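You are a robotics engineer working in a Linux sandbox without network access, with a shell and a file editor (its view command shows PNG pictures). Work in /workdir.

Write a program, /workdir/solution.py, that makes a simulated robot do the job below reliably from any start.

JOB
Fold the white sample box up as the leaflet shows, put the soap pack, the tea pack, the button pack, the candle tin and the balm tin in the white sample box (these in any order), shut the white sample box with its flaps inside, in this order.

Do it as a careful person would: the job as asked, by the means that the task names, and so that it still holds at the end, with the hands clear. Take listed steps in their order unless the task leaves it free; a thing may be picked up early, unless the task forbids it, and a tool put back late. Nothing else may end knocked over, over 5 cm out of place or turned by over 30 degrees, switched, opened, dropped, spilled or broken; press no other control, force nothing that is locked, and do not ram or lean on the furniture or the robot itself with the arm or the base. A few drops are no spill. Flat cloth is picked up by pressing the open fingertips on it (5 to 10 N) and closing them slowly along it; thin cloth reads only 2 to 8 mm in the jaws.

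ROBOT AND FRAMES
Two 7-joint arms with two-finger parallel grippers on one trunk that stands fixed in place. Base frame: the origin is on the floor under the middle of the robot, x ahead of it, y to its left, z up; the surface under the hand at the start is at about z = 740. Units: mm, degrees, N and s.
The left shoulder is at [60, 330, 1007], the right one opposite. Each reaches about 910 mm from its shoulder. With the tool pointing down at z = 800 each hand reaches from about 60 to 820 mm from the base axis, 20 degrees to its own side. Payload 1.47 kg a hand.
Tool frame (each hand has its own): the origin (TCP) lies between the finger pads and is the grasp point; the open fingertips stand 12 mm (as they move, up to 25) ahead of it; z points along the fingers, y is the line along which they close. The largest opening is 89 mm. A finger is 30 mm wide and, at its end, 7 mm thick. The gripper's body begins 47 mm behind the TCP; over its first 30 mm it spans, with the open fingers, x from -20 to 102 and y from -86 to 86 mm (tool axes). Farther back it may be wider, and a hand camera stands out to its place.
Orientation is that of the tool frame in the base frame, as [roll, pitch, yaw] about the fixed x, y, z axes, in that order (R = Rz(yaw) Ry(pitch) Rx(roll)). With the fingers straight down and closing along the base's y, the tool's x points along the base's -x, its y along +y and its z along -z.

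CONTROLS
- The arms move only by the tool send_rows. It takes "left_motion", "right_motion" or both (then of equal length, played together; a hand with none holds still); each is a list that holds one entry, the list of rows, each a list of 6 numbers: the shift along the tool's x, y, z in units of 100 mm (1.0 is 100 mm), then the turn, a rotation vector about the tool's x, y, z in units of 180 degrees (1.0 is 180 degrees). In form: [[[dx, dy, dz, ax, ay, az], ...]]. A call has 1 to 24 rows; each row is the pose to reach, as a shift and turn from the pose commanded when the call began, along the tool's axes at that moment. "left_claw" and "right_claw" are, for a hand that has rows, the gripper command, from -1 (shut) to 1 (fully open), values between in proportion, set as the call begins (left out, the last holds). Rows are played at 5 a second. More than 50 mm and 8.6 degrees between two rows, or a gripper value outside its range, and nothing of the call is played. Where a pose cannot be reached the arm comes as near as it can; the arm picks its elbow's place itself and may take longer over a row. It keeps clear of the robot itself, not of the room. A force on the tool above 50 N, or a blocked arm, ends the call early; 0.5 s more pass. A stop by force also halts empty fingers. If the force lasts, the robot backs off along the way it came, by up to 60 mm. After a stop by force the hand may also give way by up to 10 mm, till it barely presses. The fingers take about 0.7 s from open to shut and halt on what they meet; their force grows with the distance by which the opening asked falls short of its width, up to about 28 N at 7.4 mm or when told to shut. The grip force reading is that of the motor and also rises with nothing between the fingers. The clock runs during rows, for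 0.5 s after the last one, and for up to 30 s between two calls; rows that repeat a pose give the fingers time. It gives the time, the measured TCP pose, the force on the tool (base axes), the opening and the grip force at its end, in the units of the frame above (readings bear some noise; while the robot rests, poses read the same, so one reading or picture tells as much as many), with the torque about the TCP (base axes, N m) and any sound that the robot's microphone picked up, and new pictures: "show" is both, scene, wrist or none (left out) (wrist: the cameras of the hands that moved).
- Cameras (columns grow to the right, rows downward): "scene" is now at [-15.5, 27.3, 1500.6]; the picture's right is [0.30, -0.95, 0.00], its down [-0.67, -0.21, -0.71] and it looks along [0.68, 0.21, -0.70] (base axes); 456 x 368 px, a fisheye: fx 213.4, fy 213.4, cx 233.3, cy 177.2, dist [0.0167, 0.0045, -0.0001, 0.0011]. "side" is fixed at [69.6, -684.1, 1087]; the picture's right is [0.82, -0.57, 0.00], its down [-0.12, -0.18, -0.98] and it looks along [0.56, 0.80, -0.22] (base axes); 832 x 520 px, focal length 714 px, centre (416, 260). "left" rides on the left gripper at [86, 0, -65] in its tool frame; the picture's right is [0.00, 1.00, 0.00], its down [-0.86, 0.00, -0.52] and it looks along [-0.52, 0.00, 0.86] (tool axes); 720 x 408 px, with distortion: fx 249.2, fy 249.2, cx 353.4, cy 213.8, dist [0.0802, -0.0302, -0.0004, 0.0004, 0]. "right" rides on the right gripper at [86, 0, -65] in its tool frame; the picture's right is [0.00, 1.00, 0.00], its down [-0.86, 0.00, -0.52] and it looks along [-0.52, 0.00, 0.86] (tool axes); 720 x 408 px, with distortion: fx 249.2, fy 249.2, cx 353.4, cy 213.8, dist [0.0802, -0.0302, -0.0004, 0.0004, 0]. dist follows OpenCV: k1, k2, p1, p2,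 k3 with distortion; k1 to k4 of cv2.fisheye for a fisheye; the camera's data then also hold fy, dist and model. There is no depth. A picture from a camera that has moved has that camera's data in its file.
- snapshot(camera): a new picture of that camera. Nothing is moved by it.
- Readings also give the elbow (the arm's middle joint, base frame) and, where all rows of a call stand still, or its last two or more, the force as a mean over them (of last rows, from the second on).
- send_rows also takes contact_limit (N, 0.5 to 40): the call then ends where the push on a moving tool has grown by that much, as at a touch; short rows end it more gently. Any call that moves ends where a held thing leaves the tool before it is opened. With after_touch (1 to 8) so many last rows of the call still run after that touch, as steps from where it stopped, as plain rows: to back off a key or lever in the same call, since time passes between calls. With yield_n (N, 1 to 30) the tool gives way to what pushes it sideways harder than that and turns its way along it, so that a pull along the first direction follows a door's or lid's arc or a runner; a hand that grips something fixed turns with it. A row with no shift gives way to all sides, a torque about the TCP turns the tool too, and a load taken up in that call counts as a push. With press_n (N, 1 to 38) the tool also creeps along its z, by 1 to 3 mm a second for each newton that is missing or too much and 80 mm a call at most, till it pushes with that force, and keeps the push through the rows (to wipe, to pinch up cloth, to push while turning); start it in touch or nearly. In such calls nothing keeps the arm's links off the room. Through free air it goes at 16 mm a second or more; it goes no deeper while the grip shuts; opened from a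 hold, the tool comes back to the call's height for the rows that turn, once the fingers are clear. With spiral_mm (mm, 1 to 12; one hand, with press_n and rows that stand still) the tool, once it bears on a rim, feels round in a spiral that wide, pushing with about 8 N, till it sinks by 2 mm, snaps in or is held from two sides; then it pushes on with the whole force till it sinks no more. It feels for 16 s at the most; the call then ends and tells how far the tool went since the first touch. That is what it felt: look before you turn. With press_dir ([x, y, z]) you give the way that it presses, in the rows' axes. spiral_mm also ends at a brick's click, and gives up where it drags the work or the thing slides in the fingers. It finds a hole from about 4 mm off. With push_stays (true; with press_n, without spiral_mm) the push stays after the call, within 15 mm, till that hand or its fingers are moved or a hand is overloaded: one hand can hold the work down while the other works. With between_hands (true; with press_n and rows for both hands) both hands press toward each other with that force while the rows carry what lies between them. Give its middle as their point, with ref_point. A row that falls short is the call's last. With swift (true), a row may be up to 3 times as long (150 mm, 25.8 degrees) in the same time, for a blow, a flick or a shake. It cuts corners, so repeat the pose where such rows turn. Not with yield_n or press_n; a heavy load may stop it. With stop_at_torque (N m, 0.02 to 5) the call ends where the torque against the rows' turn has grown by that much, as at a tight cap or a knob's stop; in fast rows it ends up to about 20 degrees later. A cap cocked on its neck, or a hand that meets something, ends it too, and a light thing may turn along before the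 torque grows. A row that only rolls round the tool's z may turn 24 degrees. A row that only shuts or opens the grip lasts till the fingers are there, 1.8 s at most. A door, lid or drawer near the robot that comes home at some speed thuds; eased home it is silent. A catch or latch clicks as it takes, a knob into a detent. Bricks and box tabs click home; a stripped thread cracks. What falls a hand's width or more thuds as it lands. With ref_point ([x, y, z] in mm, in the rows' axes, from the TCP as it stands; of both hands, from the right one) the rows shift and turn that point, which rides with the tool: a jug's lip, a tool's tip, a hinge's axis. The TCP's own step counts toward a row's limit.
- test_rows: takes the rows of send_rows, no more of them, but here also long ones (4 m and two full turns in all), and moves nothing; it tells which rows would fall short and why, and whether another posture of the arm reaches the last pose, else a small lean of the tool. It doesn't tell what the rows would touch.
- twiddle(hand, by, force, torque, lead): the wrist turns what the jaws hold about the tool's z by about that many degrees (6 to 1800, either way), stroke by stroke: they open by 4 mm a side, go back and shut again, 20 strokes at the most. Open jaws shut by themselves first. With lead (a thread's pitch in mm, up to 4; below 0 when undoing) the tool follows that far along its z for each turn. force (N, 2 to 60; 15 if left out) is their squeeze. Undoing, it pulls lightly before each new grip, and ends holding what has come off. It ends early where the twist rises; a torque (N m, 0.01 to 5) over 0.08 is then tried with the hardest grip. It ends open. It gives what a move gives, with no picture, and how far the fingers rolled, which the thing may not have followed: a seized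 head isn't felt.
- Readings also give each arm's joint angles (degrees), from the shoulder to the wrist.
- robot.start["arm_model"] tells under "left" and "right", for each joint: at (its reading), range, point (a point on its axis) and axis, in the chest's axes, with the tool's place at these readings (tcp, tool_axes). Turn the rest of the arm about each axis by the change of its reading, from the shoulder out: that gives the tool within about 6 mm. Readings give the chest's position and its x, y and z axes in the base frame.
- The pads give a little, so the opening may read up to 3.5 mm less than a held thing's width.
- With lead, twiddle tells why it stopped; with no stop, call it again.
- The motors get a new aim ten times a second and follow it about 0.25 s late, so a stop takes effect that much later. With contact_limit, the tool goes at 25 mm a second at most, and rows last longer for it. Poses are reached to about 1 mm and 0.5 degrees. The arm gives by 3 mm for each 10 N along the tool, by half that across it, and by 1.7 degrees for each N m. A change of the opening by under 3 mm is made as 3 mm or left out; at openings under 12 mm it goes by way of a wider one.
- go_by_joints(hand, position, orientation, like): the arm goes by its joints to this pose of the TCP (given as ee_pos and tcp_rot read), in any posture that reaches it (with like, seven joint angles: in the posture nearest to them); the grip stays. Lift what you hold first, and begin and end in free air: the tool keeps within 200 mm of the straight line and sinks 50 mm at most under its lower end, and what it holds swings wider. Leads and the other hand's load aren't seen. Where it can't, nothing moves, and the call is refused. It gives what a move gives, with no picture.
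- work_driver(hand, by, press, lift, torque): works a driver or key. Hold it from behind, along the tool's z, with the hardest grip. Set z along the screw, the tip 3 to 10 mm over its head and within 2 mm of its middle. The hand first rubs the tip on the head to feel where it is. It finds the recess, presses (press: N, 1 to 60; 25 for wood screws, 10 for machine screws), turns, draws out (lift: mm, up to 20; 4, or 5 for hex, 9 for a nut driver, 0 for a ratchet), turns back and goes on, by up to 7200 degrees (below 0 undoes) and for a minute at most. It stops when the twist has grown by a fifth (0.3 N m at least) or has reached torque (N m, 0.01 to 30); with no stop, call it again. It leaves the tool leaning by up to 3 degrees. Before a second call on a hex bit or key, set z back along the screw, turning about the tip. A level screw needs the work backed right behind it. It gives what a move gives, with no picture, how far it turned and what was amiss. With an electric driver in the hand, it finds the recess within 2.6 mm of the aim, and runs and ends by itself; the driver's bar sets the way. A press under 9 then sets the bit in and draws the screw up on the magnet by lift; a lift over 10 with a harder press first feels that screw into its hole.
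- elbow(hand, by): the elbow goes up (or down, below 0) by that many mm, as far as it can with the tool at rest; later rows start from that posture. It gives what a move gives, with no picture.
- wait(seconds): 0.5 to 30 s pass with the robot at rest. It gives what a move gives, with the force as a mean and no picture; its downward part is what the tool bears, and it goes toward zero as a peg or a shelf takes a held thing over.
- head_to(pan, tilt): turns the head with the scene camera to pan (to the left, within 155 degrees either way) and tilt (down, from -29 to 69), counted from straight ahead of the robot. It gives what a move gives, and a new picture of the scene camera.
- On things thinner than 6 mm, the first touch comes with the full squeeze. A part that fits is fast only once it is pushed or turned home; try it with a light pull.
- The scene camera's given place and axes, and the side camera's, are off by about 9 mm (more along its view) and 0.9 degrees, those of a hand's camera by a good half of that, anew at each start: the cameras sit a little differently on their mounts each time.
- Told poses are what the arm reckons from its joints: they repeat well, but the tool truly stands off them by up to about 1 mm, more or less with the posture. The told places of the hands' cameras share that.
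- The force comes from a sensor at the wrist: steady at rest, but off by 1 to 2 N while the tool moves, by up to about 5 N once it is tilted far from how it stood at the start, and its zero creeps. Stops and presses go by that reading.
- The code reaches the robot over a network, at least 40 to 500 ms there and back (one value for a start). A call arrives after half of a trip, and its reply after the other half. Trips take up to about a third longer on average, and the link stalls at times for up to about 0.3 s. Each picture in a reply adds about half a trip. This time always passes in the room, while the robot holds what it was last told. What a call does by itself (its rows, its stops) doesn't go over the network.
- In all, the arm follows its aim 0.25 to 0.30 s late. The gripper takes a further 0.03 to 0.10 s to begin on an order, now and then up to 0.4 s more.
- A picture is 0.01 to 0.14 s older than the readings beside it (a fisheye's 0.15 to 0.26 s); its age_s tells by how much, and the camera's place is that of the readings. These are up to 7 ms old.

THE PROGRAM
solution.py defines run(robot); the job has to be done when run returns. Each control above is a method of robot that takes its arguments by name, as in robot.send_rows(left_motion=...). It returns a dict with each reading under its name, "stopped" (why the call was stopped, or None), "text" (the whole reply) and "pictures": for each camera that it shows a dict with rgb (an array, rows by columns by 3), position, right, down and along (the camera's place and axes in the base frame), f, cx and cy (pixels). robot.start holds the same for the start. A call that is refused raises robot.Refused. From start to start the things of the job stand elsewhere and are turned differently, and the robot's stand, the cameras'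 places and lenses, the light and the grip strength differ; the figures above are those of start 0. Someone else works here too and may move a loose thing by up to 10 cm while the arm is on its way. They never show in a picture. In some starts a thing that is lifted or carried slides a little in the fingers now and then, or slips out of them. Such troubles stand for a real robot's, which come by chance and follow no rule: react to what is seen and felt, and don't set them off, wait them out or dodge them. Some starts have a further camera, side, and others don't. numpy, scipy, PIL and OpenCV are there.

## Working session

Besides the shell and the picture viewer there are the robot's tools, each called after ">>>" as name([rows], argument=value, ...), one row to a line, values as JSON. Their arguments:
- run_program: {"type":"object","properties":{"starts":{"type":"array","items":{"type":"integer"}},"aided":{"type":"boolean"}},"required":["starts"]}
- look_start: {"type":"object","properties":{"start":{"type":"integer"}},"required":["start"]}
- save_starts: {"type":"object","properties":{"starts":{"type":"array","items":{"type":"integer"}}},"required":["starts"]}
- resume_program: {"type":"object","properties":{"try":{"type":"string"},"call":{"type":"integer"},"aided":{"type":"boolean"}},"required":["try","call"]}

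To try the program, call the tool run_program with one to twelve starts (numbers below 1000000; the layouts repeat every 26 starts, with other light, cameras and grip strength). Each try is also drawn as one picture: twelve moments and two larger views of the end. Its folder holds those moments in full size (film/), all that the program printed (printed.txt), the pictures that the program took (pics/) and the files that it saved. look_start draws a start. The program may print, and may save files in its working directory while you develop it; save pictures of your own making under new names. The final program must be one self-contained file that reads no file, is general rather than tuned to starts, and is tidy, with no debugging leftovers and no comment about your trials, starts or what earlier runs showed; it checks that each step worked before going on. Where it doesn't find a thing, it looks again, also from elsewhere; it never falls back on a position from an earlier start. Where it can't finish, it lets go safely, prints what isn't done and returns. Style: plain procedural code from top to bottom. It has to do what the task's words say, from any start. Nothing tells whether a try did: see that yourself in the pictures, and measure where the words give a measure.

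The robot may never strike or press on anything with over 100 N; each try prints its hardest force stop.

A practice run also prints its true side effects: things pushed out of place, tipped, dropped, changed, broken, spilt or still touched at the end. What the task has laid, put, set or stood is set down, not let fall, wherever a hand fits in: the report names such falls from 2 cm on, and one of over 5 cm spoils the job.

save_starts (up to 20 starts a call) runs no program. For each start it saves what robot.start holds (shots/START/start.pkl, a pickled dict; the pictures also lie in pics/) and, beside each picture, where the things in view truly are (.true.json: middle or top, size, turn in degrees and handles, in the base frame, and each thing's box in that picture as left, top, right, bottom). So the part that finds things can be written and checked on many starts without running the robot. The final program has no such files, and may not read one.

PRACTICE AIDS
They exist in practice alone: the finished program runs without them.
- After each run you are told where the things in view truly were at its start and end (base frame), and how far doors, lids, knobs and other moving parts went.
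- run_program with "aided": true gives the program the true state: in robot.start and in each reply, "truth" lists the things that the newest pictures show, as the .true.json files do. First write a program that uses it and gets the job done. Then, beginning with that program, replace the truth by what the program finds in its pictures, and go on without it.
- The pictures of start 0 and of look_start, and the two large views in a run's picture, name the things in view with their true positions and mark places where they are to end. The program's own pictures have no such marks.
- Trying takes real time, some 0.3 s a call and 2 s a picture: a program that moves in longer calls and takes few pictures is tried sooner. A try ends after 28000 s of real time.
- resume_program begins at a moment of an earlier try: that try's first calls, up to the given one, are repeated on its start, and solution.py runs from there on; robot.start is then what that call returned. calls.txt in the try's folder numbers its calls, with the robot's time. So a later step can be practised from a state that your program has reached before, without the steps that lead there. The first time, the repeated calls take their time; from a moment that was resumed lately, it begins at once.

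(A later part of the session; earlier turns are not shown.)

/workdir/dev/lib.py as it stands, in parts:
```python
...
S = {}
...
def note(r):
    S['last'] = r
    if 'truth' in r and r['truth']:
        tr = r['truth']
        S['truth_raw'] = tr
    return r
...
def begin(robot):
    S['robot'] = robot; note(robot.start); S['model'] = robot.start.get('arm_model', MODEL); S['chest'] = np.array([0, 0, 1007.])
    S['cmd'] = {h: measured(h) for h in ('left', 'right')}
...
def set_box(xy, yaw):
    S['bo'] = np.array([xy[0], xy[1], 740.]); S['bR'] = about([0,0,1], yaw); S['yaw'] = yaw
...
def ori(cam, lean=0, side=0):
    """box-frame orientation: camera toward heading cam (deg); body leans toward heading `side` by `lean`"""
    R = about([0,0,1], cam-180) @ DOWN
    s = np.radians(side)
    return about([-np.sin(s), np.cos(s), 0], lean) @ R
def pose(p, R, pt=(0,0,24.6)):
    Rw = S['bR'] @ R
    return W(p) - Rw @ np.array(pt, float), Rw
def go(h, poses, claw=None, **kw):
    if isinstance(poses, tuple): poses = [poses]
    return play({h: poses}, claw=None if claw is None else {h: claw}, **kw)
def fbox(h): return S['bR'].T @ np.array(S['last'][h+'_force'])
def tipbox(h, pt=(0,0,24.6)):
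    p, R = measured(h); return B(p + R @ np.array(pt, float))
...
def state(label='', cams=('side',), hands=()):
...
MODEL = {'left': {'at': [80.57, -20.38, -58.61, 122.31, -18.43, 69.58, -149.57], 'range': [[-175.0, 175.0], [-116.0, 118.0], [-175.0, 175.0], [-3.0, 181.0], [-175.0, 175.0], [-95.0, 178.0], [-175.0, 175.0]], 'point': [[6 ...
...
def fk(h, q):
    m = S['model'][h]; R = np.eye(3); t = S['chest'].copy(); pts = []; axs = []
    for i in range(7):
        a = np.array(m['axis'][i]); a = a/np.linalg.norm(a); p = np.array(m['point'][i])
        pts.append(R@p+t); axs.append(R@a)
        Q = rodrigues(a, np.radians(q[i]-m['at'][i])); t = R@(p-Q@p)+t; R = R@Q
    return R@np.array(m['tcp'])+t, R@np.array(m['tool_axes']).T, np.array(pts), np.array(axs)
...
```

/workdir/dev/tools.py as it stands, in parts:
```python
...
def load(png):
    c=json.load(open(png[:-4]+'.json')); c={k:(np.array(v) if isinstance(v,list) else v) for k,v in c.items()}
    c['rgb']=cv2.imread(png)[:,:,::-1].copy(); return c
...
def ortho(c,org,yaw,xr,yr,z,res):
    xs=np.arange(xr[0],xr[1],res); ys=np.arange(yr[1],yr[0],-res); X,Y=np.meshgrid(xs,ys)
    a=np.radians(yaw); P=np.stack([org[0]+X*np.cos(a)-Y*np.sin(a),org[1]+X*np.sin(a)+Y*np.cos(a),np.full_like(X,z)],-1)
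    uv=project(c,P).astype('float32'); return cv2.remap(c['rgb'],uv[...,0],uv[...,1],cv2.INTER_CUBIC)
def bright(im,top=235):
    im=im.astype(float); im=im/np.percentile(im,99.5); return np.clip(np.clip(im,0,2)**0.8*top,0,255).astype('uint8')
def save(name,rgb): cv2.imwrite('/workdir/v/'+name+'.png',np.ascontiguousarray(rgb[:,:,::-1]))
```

>>> run_program(starts=[16], aided=true)

```text
start 16: the program ran to its end; ended at 137 s after 81 calls; force stops 0; side effects: sample box is still touched; sample box left side is still touched; picture: runs/014_start16/film.png
truly, at the start (base frame, mm): white sample box middle [522.0, 226.0, 741.0], turned 71.0 degrees; soap pack middle [562.0, -31.0, 749.0], turned 84.0 degrees; white sample box inside top [520.0, 227.0, 743.0], turned 71.0 degrees; tea pack middle [442.0, -53.0, 749.0], turned 34.0 degrees; button pack middle [729.0, -140.0, 748.0], turned 12.0 degrees; candle tin middle [708.0, 10.0, 749.0], turned 114.0 degrees; balm tin middle [575.0, -137.0, 749.0], turned 24.0 degrees; white sample box back wall middle [425.0, 261.0, 741.0], turned to -0.0 degrees (shut 90.0, open 0.0); white sample box lid middle [332.0, 293.0, 741.0], turned to 0.0 degrees (shut 90.0, open 0.0); white sample box left back ear middle [388.0, 154.0, 741.0], turned to 0.0 degrees (shut 90.0, open 0.0); white sample box left lid wing middle [295.0, 198.0, 741.0], turned to 0.0 degrees (shut 90.0, open 0.0); white sample box right back ear middle [463.0, 367.0, 741.0], turned to 0.0 degrees (shut 90.0, open 0.0); white sample box right lid wing middle [363.0, 391.0, 741.0], turned to 0.0 degrees (shut 90.0, open 0.0); white sample box left front ear middle [581.0, 86.0, 741.0], turned to -0.0 degrees (shut 90.0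, open 0.0); white sample box left side middle [484.0, 120.0, 741.0], turned to -0.0 degrees (shut 90.0, open 0.0); white sample box lid flap middle [244.0, 324.0, 741.0], turned to 0.0 degrees (shut 90.0, open 0.0)
truly, at the end (base frame, mm): white sample box middle [526.0, 228.0, 741.0], turned 71.0 degrees; soap pack middle [562.0, -31.0, 749.0], turned 84.0 degrees; white sample box inside top [524.0, 228.0, 743.0], turned 71.0 degrees; tea pack middle [442.0, -53.0, 749.0], turned 34.0 degrees; button pack middle [729.0, -140.0, 748.0], turned 12.0 degrees; candle tin middle [708.0, 10.0, 749.0], turned 114.0 degrees; balm tin middle [575.0, -137.0, 749.0], turned 24.0 degrees; white sample box left side middle [497.0, 144.0, 768.0], turned to 86.0 degrees (shut 90.0, open 0.0); white sample box right side middle [562.0, 335.0, 742.0], turned to 0.1 degrees (shut 90.0, open 0.0); white sample box left front ear middle [594.0, 111.0, 768.0], turned to -0.0 degrees (shut 90.0, open 0.0); white sample box left back ear middle [400.0, 178.0, 768.0], turned to 0.1 degrees (shut 90.0, open 0.0); white sample box right front ear middle [659.0, 301.0, 742.0], turned to 0.0 degrees (shut 90.0, open 0.0); white sample box right back ear middle [465.0, 368.0, 742.0], turned to 0.1 degrees (shut 90.0, open 0.0); white sample box front wall middle [623.0, 194.0, 742.0], turned to 0.0 degrees (shut 90.0, open 0.0); white sample box back wall middle [428.0, 261.0, 741.0], turned to 0.1 degrees (shut 90.0, open 0.0); white sample box wall top middle [651.0, 184.0, 742.0], turned to -0.0 degrees (shut 90.0, open 0.0)
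truly, parts that move: white sample box back wall turns from 90 (shut) to 0 (open) degrees: -0 at the start, -0 to 0.1 on the way, 0.1 at the end; white sample box lid turns from 90 (shut) to 0 (open) degrees: 0 at the start, 0 to 0 on the way, 0 at the end; white sample box left back ear turns from 90 (shut) to 0 (open) degrees: 0 at the start, 0 to 0.1 on the way, 0.1 at the end; white sample box left lid wing turns from 90 (shut) to 0 (open) degrees: 0 at the start, 0 to 0 on the way, 0 at the end; white sample box right back ear turns from 90 (shut) to 0 (open) degrees: 0 at the start, 0 to 0.1 on the way, 0.1 at the end; white sample box right lid wing turns from 90 (shut) to 0 (open) degrees: 0 at the start, 0 to 0 on the way, 0 at the end; white sample box left front ear turns from 90 (shut) to 0 (open) degrees: -0 at the start, -0 to -0 on the way, -0 at the end; white sample box left side turns from 90 (shut) to 0 (open) degrees: -0 at the start, -0 to 126.2 on the way, 86 at the end
  hold [0. 0. 0.] [-3.8  0.3  9.9] [65.5 -0.6  2.5]
  hold [-0.9  0.1  0. ] [-7.3  1.1 20.9] [65.5 -1.2  2.3]
  hold [-1.8  0.3  0. ] [-10.7   1.2  32.1] [65.4 -1.3  1.9]
  hold [-2.7  0.3  0. ] [-4.9 -0.1 29.4] [65.5 -1.3  2. ]
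[-144.4    0.3   -0.3] [-1.6  1.   3.9]
[-138.7   -0.2   -0.3] [-13.6   3.   10.9]
14 | LS=52 | box [ 3. -2.  1.] 0 tilt 0 ?IW,LID,LW,RW,FL l [67.3 -2.   2.1] F[ 1.5  4.2 31.8] r [-132.1   -1.6   42.2] F[-8.2 -0.6  4.7]
rel | LS=24 | box [0. 0. 1.] 0 tilt 0 ?IW,LID,LW,RW,FL r [-153.4    2.7   22. ] F[0.1 0.  0.6]
70 | LS=67 | box [0. 0. 1.] 0 tilt 0 ?IW,LID,LW,RW,FL r [-123.1   -1.3   37.5] F[-3.5 -0.6  1.5]
  -10 | LS=58 | box [0. 0. 1.] 0 tilt 0 ?IW,LID,LW,RW,FL r [-130.4   -0.5   33.3] F[-2.  -1.2 -0.1]
  -40 | LS=32 | box [0. 0. 1.] 0 tilt 0 ?IW,LID,LW,RW,FL r [-148.5    0.1   14.2] F[0.3 0.2 0.3]
90 | LS=88 | box [0. 0. 1.] 0 tilt 0 ?IW,LID,LW,RW,FL r [-104.4   -1.1   39.8] F[-3.  -0.8  1.2]
  -10 | LS=80 | box [0. 0. 1.] 0 tilt 0 ?IW,LID,LW,RW,FL r [-111.8    0.    39.5] F[-1.4 -0.5 -0.4]
  -40 | LS=49 | box [0. 0. 1.] 0 tilt 0 ?IW,LID,LW,RW,FL r [-136.8    0.4   28.9] F[ 0.2  0.1 -0.1]
105 | LS=104 | box [0. 0. 1.] 0 tilt 0 ?IW,LID,LW,RW,FL r [-93.2  -0.6  38.9] F[-3.3 -0.5  1.3]
  -10 | LS=94 | box [0. 0. 1.] 0 tilt 0 ?IW,LID,LW,RW,FL r [-100.4   -0.4   39.8] F[-2.1 -0.5  0.4]
  -40 | LS=65 | box [0. 0. 1.] 0 tilt 0 ?IW,LID,LW,RW,FL r [-124.9   -0.7   36. ] F[-1.   0.1  0.7]
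115 | LS=116 | box [0. 0. 1.] 0 tilt 0 ?IW,LID,LW,RW,FL r [-86.3  -0.3  35.7] F[-2.9  0.9  2. ]
  -10 | LS=106 | box [0. 0. 1.] 0 tilt 0 ?IW,LID,LW,RW,FL r [-92.5  -0.6  38.2] F[-2.1  0.3 -0.6]
  -40 | LS=76 | box [0. 0. 1.] 0 tilt 0 ?IW,LID,LW,RW,FL r [-115.7   -0.5   39.3] F[-0.9 -0.2  0.1]
125 | LS=126 | box [0. 0. 1.] 0 tilt 0 ?IW,LID,LW,RW,FL r [-80.4  -0.7  32.6] F[-2.3  1.   2.7]
  -10 | LS=116 | box [0. 0. 1.] 0 tilt 0 ?IW,LID,LW,RW,FL r [-86.1  -0.4  35.9] F[-1.9  0.5  1.2]
  -40 | LS=86 | box [0. 0. 1.] 0 tilt 0 ?IW,LID,LW,RW,FL r [-106.2   -0.2   39.9] F[-0.6  0.2  0.3]
wait | LS=86 | box [ 0. -1.  1.] 0 tilt 0 ?IW,LID,LW,RW,FL
```

```bash
cd /workdir/dev && cat > fitc.py <<'EOF'
from lib import *
from scipy.optimize import nnls
S['model']=MODEL; S['chest']=np.array([0,0,1007.])
D=pickle.load(open('../runs/014_start16/comp.pkl','rb'))
A=[];b=[]
for cmd,me,F,T,q in D:
    p,R,pts,axs=fk('right',q); Jv=np.cross(axs,p-pts).T/1000; Jw=axs.T
    tau=Jv.T@np.array(F)+Jw.T@np.array(T)
    d=me[0]-cmd[0]; w=Rot.from_matrix(me[1]@cmd[1].T).as_rotvec()
    print(d,np.degrees(w),np.array(F))
    if np.linalg.norm(F)>2:
        A.append(np.vstack([Jv*tau*1000,Jw*tau*200])); b.append(np.r_[d,w*200])
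A=np.vstack(A);b=np.concatenate(b)
c,res=nnls(A,b); print(1/np.maximum(c,1e-9),res/np.sqrt(len(b)))
print((A@c-b).reshape(-1,6)[:,:3].round(1).tolist())
EOF
python3 fitc.py
cat > e1.py <<'EOF'
def run(robot):
    begin(robot); set_box([526,228], 71)
    L, Rr = 'left', 'right'
    RR = ori(180, 0); pt = (-15,0,24.6)
    def free(label):
        go(Rr, pose(tipbox(Rr, pt)*[0,0,1]+[-150,0,0], RR, pt), step=10); state(label, ('right',), hands=(Rr,))
    free('after 126')
    robot.wait(seconds=30); state('30 s later', ('right',))
    R2 = ori(180, 30, 180)
    def at(a):
        t = np.radians(a); return pose([-86.5-42*np.cos(t)-1.3*np.sin(t), 0, 1.3+42*np.sin(t)-1.3*np.cos(t)], R2, (0 if a > 140 else -15,0,24.6)) if 0 else pose([-86.5-42*np.cos(t)-1.3*np.sin(t), 0, 1.3+42*np.sin(t)-1.3*np.cos(t)], R2, pt if a <= 120 else (15,0,24.6) if 0 else pt)
    R2 = ori(180, 0)
    def at(a):
        t = np.radians(a); return pose([-86.5-42*np.cos(t)-1.3*np.sin(t), 0, 1.3+42*np.sin(t)-1.3*np.cos(t)], R2, pt)
    for a, dwell in ((126, 20), (140, 0), (155, 0), (170, 0), (170, 20)):
        go(Rr, [at(b) for b in np.arange(70, a+1, 7)]+[at(a)]); state(a, ('right',), hands=(Rr,))
        if dwell: note(robot.wait(seconds=dwell)); print(fbox(Rr))
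        go(Rr, [at(b) for b in np.arange(a, 60, -7)]); free('   free')
        robot.wait(seconds=10); state('   10 s', ('right',))
EOF
cat lib.py e1.py > ../solution.py; tail -3 ../runs/014_start16/calls.txt
```

```text
[-0.1  0.2 -0.2] [-0.   0.1  0.1] [-0.1  0.   0. ]
[0.1 0.  2.6] [0.  0.  0.1] [-2.7  0.1  7.8]
[0.1 0.  6.5] [0.  0.  0.1] [-7.4  0.1 18.9]
[4.  0.  6.5] [ 0.  -0.1  0.1] [-0.2 -0.4 15.3]
[6.8 0.  6.7] [ 0.  -0.6  0.1] [ 4.4  0.7 12.2]
[ 4.  -2.9  6.6] [-0.2 -0.2 -0. ] [ 0.3 -5.3 14.6]
[4.  2.9 6.6] [ 0.3 -0.2  0.3] [ 0.6  7.4 15.1]
[ 2.9 -0.1  2.6] [ 0.1 -0.2  0.1] [2.7 1.5 5.3]
[ 0.7 -0.2 -0.1] [ 0.2  0.2 -0.3] [ 0.2  0.3 -0.1]
[ 0.5 -0.2  2.8] [ 0.1  0.2 -0.3] [-2.3  0.4  4.5]
[ 1.2 -0.1  6.7] [ 0.  -0.2 -0. ] [-3.7 -0.2  9.9]
[ 4.9 -0.1  6.7] [-0.  -0.7 -0. ] [3.  0.2 7. ]
[ 4.6 -0.1  6.8] [-0.  -0.8 -0.1] [ 4.2 -0.2  6.2]
[ 1.8 -3.   6.8] [-0.1 -0.3 -0.1] [-2.4 -3.3  9.3]
[1.9 2.9 6.8] [ 0.1 -0.3 -0. ] [-2.7  3.2  9.3]
[ 0.9 -0.1  2.8] [-0.  -0.1 -0. ] [-0.8  0.4  4. ]
[0.1 0.1 3.7] [-0.1 -0.1  0.3] [-3.3 -0.1  8.6]
[0.2 0.  9.5] [-0.   0.1  0.3] [-7.6 -0.5 19.4]
[ 0.3  0.  13.3] [0.  0.3 0.4] [-11.4  -0.7  28.4]
[ 4.   0.  13.5] [-0.  -0.4  0.3] [-5.2 -0.3 25. ]
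[ 6.7  0.  13.6] [ 0.  -0.9  0.3] [ 1.   1.  21.7]
[ 4.  -2.9 13.5] [-0.2 -0.5  0.2] [-4.9 -2.8 24.6]
[ 4.   2.9 13.5] [ 0.3 -0.5  0.4] [-3.4  4.  24.1]
[3.  0.  9.5] [ 0.1 -0.4  0.3] [-3.   0.8 18.7]
[4.1e+02 4.3e+02 1.0e+09 1.0e+09 1.0e+09 1.7e+02 3.3e+01] 1.1588939949582613
[[0.8, -0.1, -1.2], [1.6, -0.4, -3.3], [0.1, -0.6, -2.3], [-1.1, -0.3, -1.8], [0.2, 1.0, -2.3], [0.1, -1.4, -2.5], [-0.1, 0.3, -0.3], [0.3, 0.5, 0.4], [1.5, -0.3, 1.3], [0.1, 0.2, 1.9], [0.5, -0.2, 1.4], [1.1, -0.4, 1.0], [0.8, 0.0, 0.7], [0.3, 0.4, 0.5], [0.6, 0.6, -0.1], [1.4, 1.4, -1.4], [1.9, 2.1, -1.5], [-0.0, 0.6, -1.8], [-1.3, -0.2, -1.9], [0.8, 1.5, -1.8], [-0.9, 0.4, -2.0], [0.1, 0.9, -0.5]]
79 116.1 s snapshot
80 136.8 s wait
81 137.0 s snapshot
```

>>> resume_program(try="014_start16", call=81, aided=true)

```text
start 16: the program ran to its end; ended at 312 s after 41 calls; force stops 0; side effects: sample box is still touched; picture: runs/015_start16/film.png
truly, at the start (base frame, mm): white sample box middle [522.0, 226.0, 741.0], turned 71.0 degrees; soap pack middle [562.0, -31.0, 749.0], turned 84.0 degrees; white sample box inside top [520.0, 227.0, 743.0], turned 71.0 degrees; tea pack middle [442.0, -53.0, 749.0], turned 34.0 degrees; button pack middle [729.0, -140.0, 748.0], turned 12.0 degrees; candle tin middle [708.0, 10.0, 749.0], turned 114.0 degrees; balm tin middle [575.0, -137.0, 749.0], turned 24.0 degrees; white sample box back wall middle [425.0, 261.0, 741.0], turned to -0.0 degrees (shut 90.0, open 0.0); white sample box lid middle [332.0, 293.0, 741.0], turned to 0.0 degrees (shut 90.0, open 0.0); white sample box left back ear middle [388.0, 154.0, 741.0], turned to 0.0 degrees (shut 90.0, open 0.0); white sample box left lid wing middle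 [295.0, 198.0, 741.0], turned to 0.0 degrees (shut 90.0, open 0.0); white sample box right back ear middle [463.0, 367.0, 741.0], turned to 0.0 degrees (shut 90.0, open 0.0); white sample box right lid wing middle [363.0, 391.0, 741.0], turned to 0.0 degrees (shut 90.0, open 0.0); white sample box left front ear middle [581.0, 86.0, 741.0], turned to -0.0 degrees (shut 90.0, open 0.0); white sample box left side middle [484.0, 120.0, 741.0], turned to -0.0 degrees (shut 90.0, open 0.0); white sample box lid flap middle [244.0, 324.0, 741.0], turned to 0.0 degrees (shut 90.0, open 0.0)
truly, at the end (base frame, mm): white sample box middle [528.0, 228.0, 741.0], turned 71.0 degrees; soap pack middle [562.0, -31.0, 749.0], turned 84.0 degrees; white sample box inside top [526.0, 229.0, 743.0], turned 71.0 degrees; tea pack middle [442.0, -53.0, 749.0], turned 34.0 degrees; button pack middle [729.0, -140.0, 748.0], turned 12.0 degrees; candle tin middle [708.0, 10.0, 749.0], turned 114.0 degrees; balm tin middle [575.0, -137.0, 749.0], turned 24.0 degrees; white sample box right side middle [564.0, 336.0, 742.0], turned to 0.2 degrees (shut 90.0, open 0.0); white sample box left side middle [501.0, 149.0, 768.0], turned to 96.1 degrees (shut 90.0, open 0.0); white sample box left back ear middle [405.0, 160.0, 770.0], turned to -44.2 degrees (shut 90.0, open 0.0); white sample box right front ear middle [661.0, 303.0, 742.0], turned to -0.0 degrees (shut 90.0, open 0.0); white sample box right back ear middle [467.0, 368.0, 742.0], turned to 0.2 degrees (shut 90.0, open 0.0); white sample box left front ear middle [584.0, 100.0, 770.0], turned to -44.2 degrees (shut 90.0, open 0.0); white sample box front wall middle [626.0, 195.0, 742.0], turned to 0.0 degrees (shut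 90.0, open 0.0); white sample box back wall middle [430.0, 261.0, 742.0], turned to 0.2 degrees (shut 90.0, open 0.0); white sample box wall top middle [654.0, 186.0, 742.0], turned to -0.0 degrees (shut 90.0, open 0.0)
truly, parts that move: white sample box back wall turns from 90 (shut) to 0 (open) degrees: -0 at the start, -0 to 0.2 on the way, 0.2 at the end; white sample box lid turns from 90 (shut) to 0 (open) degrees: 0 at the start, 0 to 0 on the way, 0 at the end; white sample box left back ear turns from 90 (shut) to 0 (open) degrees: 0 at the start, -77.3 to 0.1 on the way, -44.2 at the end; white sample box left lid wing turns from 90 (shut) to 0 (open) degrees: 0 at the start, 0 to 0 on the way, 0 at the end; white sample box right back ear turns from 90 (shut) to 0 (open) degrees: 0 at the start, 0 to 0.2 on the way, 0.2 at the end; white sample box right lid wing turns from 90 (shut) to 0 (open) degrees: 0 at the start, 0 to 0 on the way, 0 at the end; white sample box left front ear turns from 90 (shut) to 0 (open) degrees: -0 at the start, -77.3 to -0 on the way, -44.2 at the end; white sample box left side turns from 90 (shut) to 0 (open) degrees: -0 at the start, -0 to 160.6 on the way, 96.1 at the end
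after 126 | LS=66 | box [0. 0. 1.] 0 tilt 0 ?IW,LID,LW,RW,FL r [-164.9    0.4   39.3] F[ 0.1 -0.3  0.5]
30 s later | LS=66 | box [0. 0. 1.] 0 tilt 0 ?IW,LID,LW,RW,FL 
126 | LS=126 | box [0. 0. 1.] 0 tilt 0 ?IW,LID,LW,RW,FL r [-78.2  -0.1  35.7] F[-2.9  0.5  0.7]
[-2.7  0.1  0.8]
   free | LS=75 | box [0. 0. 1.] 0 tilt 0 ?IW,LID,LW,RW,FL r [-164.8    0.1   38.3] F[ 0.3 -0.1  0.3]
   10 s | LS=75 | box [-1. -0.  1.] 0 tilt 0 ?IW,LID,LW,RW,FL 
140 | LS=138 LF=-6 LB=-6 | box [-1. -0.  1.] 0 tilt 0 ?IW,LID,LW,RW,FL r [-71.6  -0.2  30.9] F[-5.5  1.4  3.6]
   free | LS=78 LF=-1 LB=-1 | box [-1. -0.  1.] 0 tilt 0 ?IW,LID,LW,RW,FL r [-164.9    0.3   38.2] F[0.2 0.1 0.2]
   10 s | LS=78 LF=-1 LB=-1 | box [-1. -0.  1.] 0 tilt 0 ?IW,LID,LW,RW,FL 
155 | LS=147 LF=-27 LB=-27 | box [0. 0. 1.] 0 tilt 0 ?IW,LID,LW,RW,FL r [-67.   -0.6  25.6] F[-12.3   2.9  11.4]
   free | LS=83 LF=-11 LB=-11 | box [0. 0. 1.] 0 tilt 0 ?IW,LID,LW,RW,FL r [-165.     0.4   38. ] F[-0.3 -0.2  0. ]
   10 s | LS=83 LF=-11 LB=-11 | box [0. 0. 1.] 0 tilt 0 ?IW,LID,LW,RW,FL 
170 | LS=160 LF=-74 LB=-74 | box [ 0. -1.  1.] 0 tilt 0 ?IW,LID,LW,RW,FL r [-61.7  -1.   16.9] F[-11.1   3.3  12.7]
   free | LS=89 LF=-36 LB=-36 | box [ 0. -1.  1.] 0 tilt 0 ?IW,LID,LW,RW,FL r [-165.     0.5   38.7] F[ 0.  -0.3  0.1]
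   10 s | LS=89 LF=-36 LB=-36 | box [ 0. -1.  1.] 0 tilt 0 ?IW,LID,LW,RW,FL 
170 | LS=160 LF=-76 LB=-76 | box [ 0. -1.  1.] 0 tilt 0 ?IW,LID,LW,RW,FL r [-61.6  -0.7  16.3] F[-11.5   3.4  13.2]
[-9.9  2.5 12.4]
   free | LS=96 LF=-44 LB=-44 | box [ 1. -2.  1.] 0 tilt 0 ?IW,LID,LW,RW,FL r [-165.4    0.2   38.3] F[ 0.1 -0.2 -0.3]
   10 s | LS=96 LF=-44 LB=-44 | box [ 1. -2.  1.] 0 tilt 0 ?IW,LID,LW,RW,FL
```

```bash
cd /workdir/dev && cat > fitc.py <<'EOF'
from lib import *
from scipy.optimize import nnls
S['model']=MODEL; S['chest']=np.array([0,0,1007.])
D=pickle.load(open('../runs/014_start16/comp.pkl','rb'))
for wr,iso in ((200,1),(30,0),(30,1)):
  A=[];b=[]
  for cmd,me,F,T,q in D:
    p,R,pts,axs=fk('right',q); tip=p+R@[0,0,24.6]; Jv=np.cross(axs,p-pts).T/1000; Jw=axs.T
    tau=np.cross(axs,tip-pts)@np.array(F)/1000
    d=me[0]-cmd[0]; w=Rot.from_matrix(me[1]@cmd[1].T).as_rotvec()
    if np.linalg.norm(F)>2:
        A.append(np.c_[np.vstack([Jv*tau*1000,Jw*tau*wr]),np.r_[F,0,0,0]*iso]); b.append(np.r_[d,w*wr])
  A=np.vstack(A);b=np.concatenate(b)
  c,res=nnls(A,b); print(np.minimum(1/np.maximum(c,1e-9),9999).round(1).tolist(),res/np.sqrt(len(b)))
print((A@c-b).reshape(-1,6)[:,:3].round(1).tolist())
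EOF
python3 fitc.py
cat > e1.py <<'EOF'
def run(robot):
    begin(robot); set_box([526,228], 71)
    L, Rr = 'left', 'right'
    RR = ori(180, 0); pt = (-15,0,24.6)
    def free(label):
        go(Rr, pose(tipbox(Rr, pt)*[0,0,1]+[-150,0,0], RR, pt), step=10); state(label, ('right',), hands=(Rr,))
    def at(a):
        t = np.radians(a); return pose([-86.5-42*np.cos(t)-1.3*np.sin(t), 0, 1.3+42*np.sin(t)-1.3*np.cos(t)], RR, pt)
    for a, dwell in ((132, 0), (132, 10), (132, 30), (132, 60), (132, 150)):
        go(Rr, [at(b) for b in np.arange(70, a+1, 7)]+[at(a)]); state(a, ('right',), hands=(Rr,))
        for k in range(0, dwell, 30): note(robot.wait(seconds=min(30, dwell)))
        print(dwell, fbox(Rr))
        go(Rr, [at(b) for b in np.arange(a, 60, -7)]); free('   free')
    robot.wait(seconds=30); state('   30 s', ('right',))
    go(Rr, pose([-150,0,75], RR, pt)); go(Rr, pose([-45,0,75], RR, pt)); go(Rr, pose([-45,0,40], RR, pt))
    p2 = (15,0,24.6)
    def back(a):
        t = np.radians(a); return pose([-86.5-42*np.cos(t)+1.3*np.sin(t), 0, 1.3+42*np.sin(t)+1.3*np.cos(t)], RR, p2)
    for a in (60, 35, 10):
        go(Rr, [back(b) for b in np.arange(95, a, -7)]+[back(a)]); state(a, ('right',), hands=(Rr,))
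        go(Rr, [back(b) for b in np.arange(a, 100, 7)]); state('   free', ('right',), hands=(Rr,))
EOF
cat lib.py e1.py > ../solution.py
```

```text
[839.4, 1318.1, 3713.0, 828.7, 9999.0, 772.1, 9999.0, 3.5] 0.6194611287866447
[418.0, 411.7, 9999.0, 9999.0, 9999.0, 165.6, 9999.0, 9999.0] 0.8142407976343315
[587.1, 971.8, 9999.0, 929.6, 3694.9, 781.9, 9999.0, 4.0] 0.2393802053395252
[[0.0, -0.0, 0.2], [-0.4, -0.2, -0.0], [-0.1, -0.4, 0.4], [-0.4, 0.1, 0.1], [0.2, 0.3, 0.2], [0.3, 0.2, 0.3], [0.4, 0.7, 0.6], [-0.3, 0.5, 0.1], [0.1, -0.2, 0.2], [-0.7, 0.1, 0.3], [0.1, -0.3, 0.0], [0.1, -0.3, 0.1], [-0.2, -0.0, -0.1], [0.0, 0.4, 0.2], [0.2, 0.0, 0.4], [0.4, 0.1, -0.3], [0.3, 0.3, 0.2], [-0.4, -0.3, -0.2], [-0.2, -0.2, -0.5], [0.0, 0.8, -0.3], [-0.1, -0.3, -0.4], [0.1, 0.4, 0.6]]
```

>>> resume_program(try="014_start16", call=81, aided=true)

```text
start 16: the program ran to its end; ended at 486 s after 51 calls; force stops 0; side effects: sample box is still touched; picture: runs/016_start16/film.png
truly, at the start (base frame, mm): white sample box middle [522.0, 226.0, 741.0], turned 71.0 degrees; soap pack middle [562.0, -31.0, 749.0], turned 84.0 degrees; white sample box inside top [520.0, 227.0, 743.0], turned 71.0 degrees; tea pack middle [442.0, -53.0, 749.0], turned 34.0 degrees; button pack middle [729.0, -140.0, 748.0], turned 12.0 degrees; candle tin middle [708.0, 10.0, 749.0], turned 114.0 degrees; balm tin middle [575.0, -137.0, 749.0], turned 24.0 degrees; white sample box back wall middle [425.0, 261.0, 741.0], turned to -0.0 degrees (shut 90.0, open 0.0); white sample box lid middle [332.0, 293.0, 741.0], turned to 0.0 degrees (shut 90.0, open 0.0); white sample box left back ear middle [388.0, 154.0, 741.0], turned to 0.0 degrees (shut 90.0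, open 0.0); white sample box left lid wing middle [295.0, 198.0, 741.0], turned to 0.0 degrees (shut 90.0, open 0.0); white sample box right back ear middle [463.0, 367.0, 741.0], turned to 0.0 degrees (shut 90.0, open 0.0); white sample box right lid wing middle [363.0, 391.0, 741.0], turned to 0.0 degrees (shut 90.0, open 0.0); white sample box left front ear middle [581.0, 86.0, 741.0], turned to -0.0 degrees (shut 90.0, open 0.0); white sample box left side middle [484.0, 120.0, 741.0], turned to -0.0 degrees (shut 90.0, open 0.0); white sample box lid flap middle [244.0, 324.0, 741.0], turned to 0.0 degrees (shut 90.0, open 0.0)
truly, at the end (base frame, mm): white sample box middle [527.0, 227.0, 741.0], turned 71.0 degrees; soap pack middle [562.0, -31.0, 749.0], turned 84.0 degrees; white sample box inside top [525.0, 228.0, 743.0], turned 71.0 degrees; tea pack middle [442.0, -53.0, 749.0], turned 34.0 degrees; candle tin middle [708.0, 10.0, 749.0], turned 114.0 degrees; balm tin middle [575.0, -137.0, 749.0], turned 24.0 degrees; white sample box right side middle [563.0, 334.0, 742.0], turned to 0.3 degrees (shut 90.0, open 0.0); white sample box left side middle [491.0, 124.0, 757.0], turned to 34.3 degrees (shut 90.0, open 0.0); white sample box right front ear middle [660.0, 300.0, 742.0], turned to -0.0 degrees (shut 90.0, open 0.0); white sample box right back ear middle [466.0, 367.0, 742.0], turned to 0.3 degrees (shut 90.0, open 0.0); white sample box left back ear middle [394.0, 158.0, 756.0], turned to 0.0 degrees (shut 90.0, open 0.0); white sample box left front ear middle [588.0, 91.0, 756.0], turned to 0.0 degrees (shut 90.0, open 0.0); white sample box front wall middle [624.0, 193.0, 742.0], turned to 0.0 degrees (shut 90.0, open 0.0); white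 sample box back wall middle [429.0, 261.0, 741.0], turned to 0.1 degrees (shut 90.0, open 0.0); white sample box wall top middle [652.0, 184.0, 742.0], turned to -0.0 degrees (shut 90.0, open 0.0); white sample box inner wall middle [680.0, 174.0, 742.0], turned to -0.0 degrees (shut 90.0, open 0.0)
truly, parts that move: white sample box back wall turns from 90 (shut) to 0 (open) degrees: -0 at the start, -0 to 0.1 on the way, 0.1 at the end; white sample box lid turns from 90 (shut) to 0 (open) degrees: 0 at the start, 0 to 0 on the way, 0 at the end; white sample box left back ear turns from 90 (shut) to 0 (open) degrees: 0 at the start, 0 to 0.1 on the way, 0 at the end; white sample box left lid wing turns from 90 (shut) to 0 (open) degrees: 0 at the start, 0 to 0 on the way, 0 at the end; white sample box right back ear turns from 90 (shut) to 0 (open) degrees: 0 at the start, 0 to 0.3 on the way, 0.3 at the end; white sample box right lid wing turns from 90 (shut) to 0 (open) degrees: 0 at the start, 0 to 0 on the way, 0 at the end; white sample box left front ear turns from 90 (shut) to 0 (open) degrees: -0 at the start, -0 to -0 on the way, 0 at the end; white sample box left side turns from 90 (shut) to 0 (open) degrees: -0 at the start, -0 to 132 on the way, 34.3 at the end
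132 | LS=132 | box [0. 0. 1.] 0 tilt 0 ?LID,LW,RW,FL r [-74.6   0.4  33.7] F[-2.7  0.4  1.8]
0 [-2.7  0.4  1.8]
   free | LS=71 | box [0. 0. 1.] 0 tilt 0 ?LID,LW,RW,FL r [-165.1    1.    38.3] F[-0.   0.1  0.2]
132 | LS=132 | box [0. 0. 1.] 0 tilt 0 ?LID,LW,RW,FL r [-74.8  -0.1  33.5] F[-2.6  0.3  1.4]
10 [-1.8  0.4  1.4]
   free | LS=78 | box [0. 0. 1.] 0 tilt 0 ?LID,LW,RW,FL r [-164.7    0.5   38.2] F[ 0.2 -0.3  0.2]
132 | LS=132 | box [0. 0. 1.] 0 tilt 0 ?LID,LW,RW,FL r [-74.6   0.2  33.6] F[-1.8  0.1  1.3]
30 [-1.5 -0.6  1.5]
   free | LS=78 | box [0. 0. 1.] 0 tilt 0 ?LID,LW,RW,FL r [-165.5    0.5   37.5] F[0.  0.  0.2]
132 | LS=132 | box [0. 0. 1.] 0 tilt 0 ?LID,LW,RW,FL r [-75.    0.1  34. ] F[-2.1 -0.6  1.3]
60 [-1.3 -0.6  2. ]
   free | LS=78 | box [-1. -0.  1.] 0 tilt 0 ?LID,LW,RW,FL r [-164.9    0.9   38. ] F[-0.1 -0.4  0.2]
132 | LS=132 | box [-1. -0.  1.] 0 tilt 0 ?LID,LW,RW,FL r [-75.    0.3  33.6] F[-2.3  0.3  1.5]
150 [-2.1 -0.8  1.8]
   free | LS=78 | box [-1. -1.  1.] 0 tilt 0 ?LID,LW,RW,FL r [-164.9    0.8   37.9] F[-0.1 -0.1 -0.3]
   30 s | LS=78 | box [-1. -1.  1.] 0 tilt 0 ?LID,LW,RW,FL 
60 | LS=60 | box [-1. -1.  1.] 0 tilt 0 ?LID,LW,RW,FL r [-91.5   0.2  37.6] F[1.5 0.1 0.5]
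   free | LS=63 | box [-1. -1.  1.] 0 tilt 0 ?LID,LW,RW,FL r [-66.5   0.6  43.5] F[ 0.3 -0.4 -0.2]
35 | LS=36 | box [-1. -1.  1.] 0 tilt 0 ?LID,LW,RW,FL r [-104.9    0.3   27.2] F[ 1.4 -0.5  0.9]
   free | LS=60 | box [-1. -1.  1.] 0 tilt 0 ?LID,LW,RW,FL r [-64.9   0.   42.8] F[ 0.3 -0.1  0. ]
10 | LS=11 | box [-1. -1.  1.] 0 tilt 0 ?LID,LW,RW,FL r [-112.4    0.2   10.4] F[ 0.3 -0.9  1.5]
   free | LS=34 | box [-1. -1.  1.] 0 tilt 0 ?LID,LW,RW,FL r [-68.1  -0.1  42.2] F[-0.1 -0.1  0. ]
```

```bash
cd /workdir/dev && python3 -c "
from tools import *
ims=[]
for s in range(26):
    c=load(f'../shots/{s}/pics/000_scene.png')
    im=bright(ortho(c,[0,0],-90,(-800.,800.),(50.,1150.),740,5))
    for x in (200,400,600,800,1000): cv2.line(im,(0,(1150-x)//5),(320,(1150-x)//5),(255,255,0) if x in (200,800) else (120,120,0),1)
    for y in (-600,-400,0,400,600): cv2.line(im,((800-y)//5,0),((800-y)//5,220),(255,255,0) if y in (-400,) else (120,120,0),1)
    cv2.putText(im,str(s),(5,20),0,0.7,(255,0,0),2)
    ims.append(im)
while len(ims)<30: ims.append(np.zeros_like(ims[0]))
save('o',np.vstack([np.hstack(ims[i*5:i*5+5]) for i in range(6)]))
"
```

```text
(no output)
```

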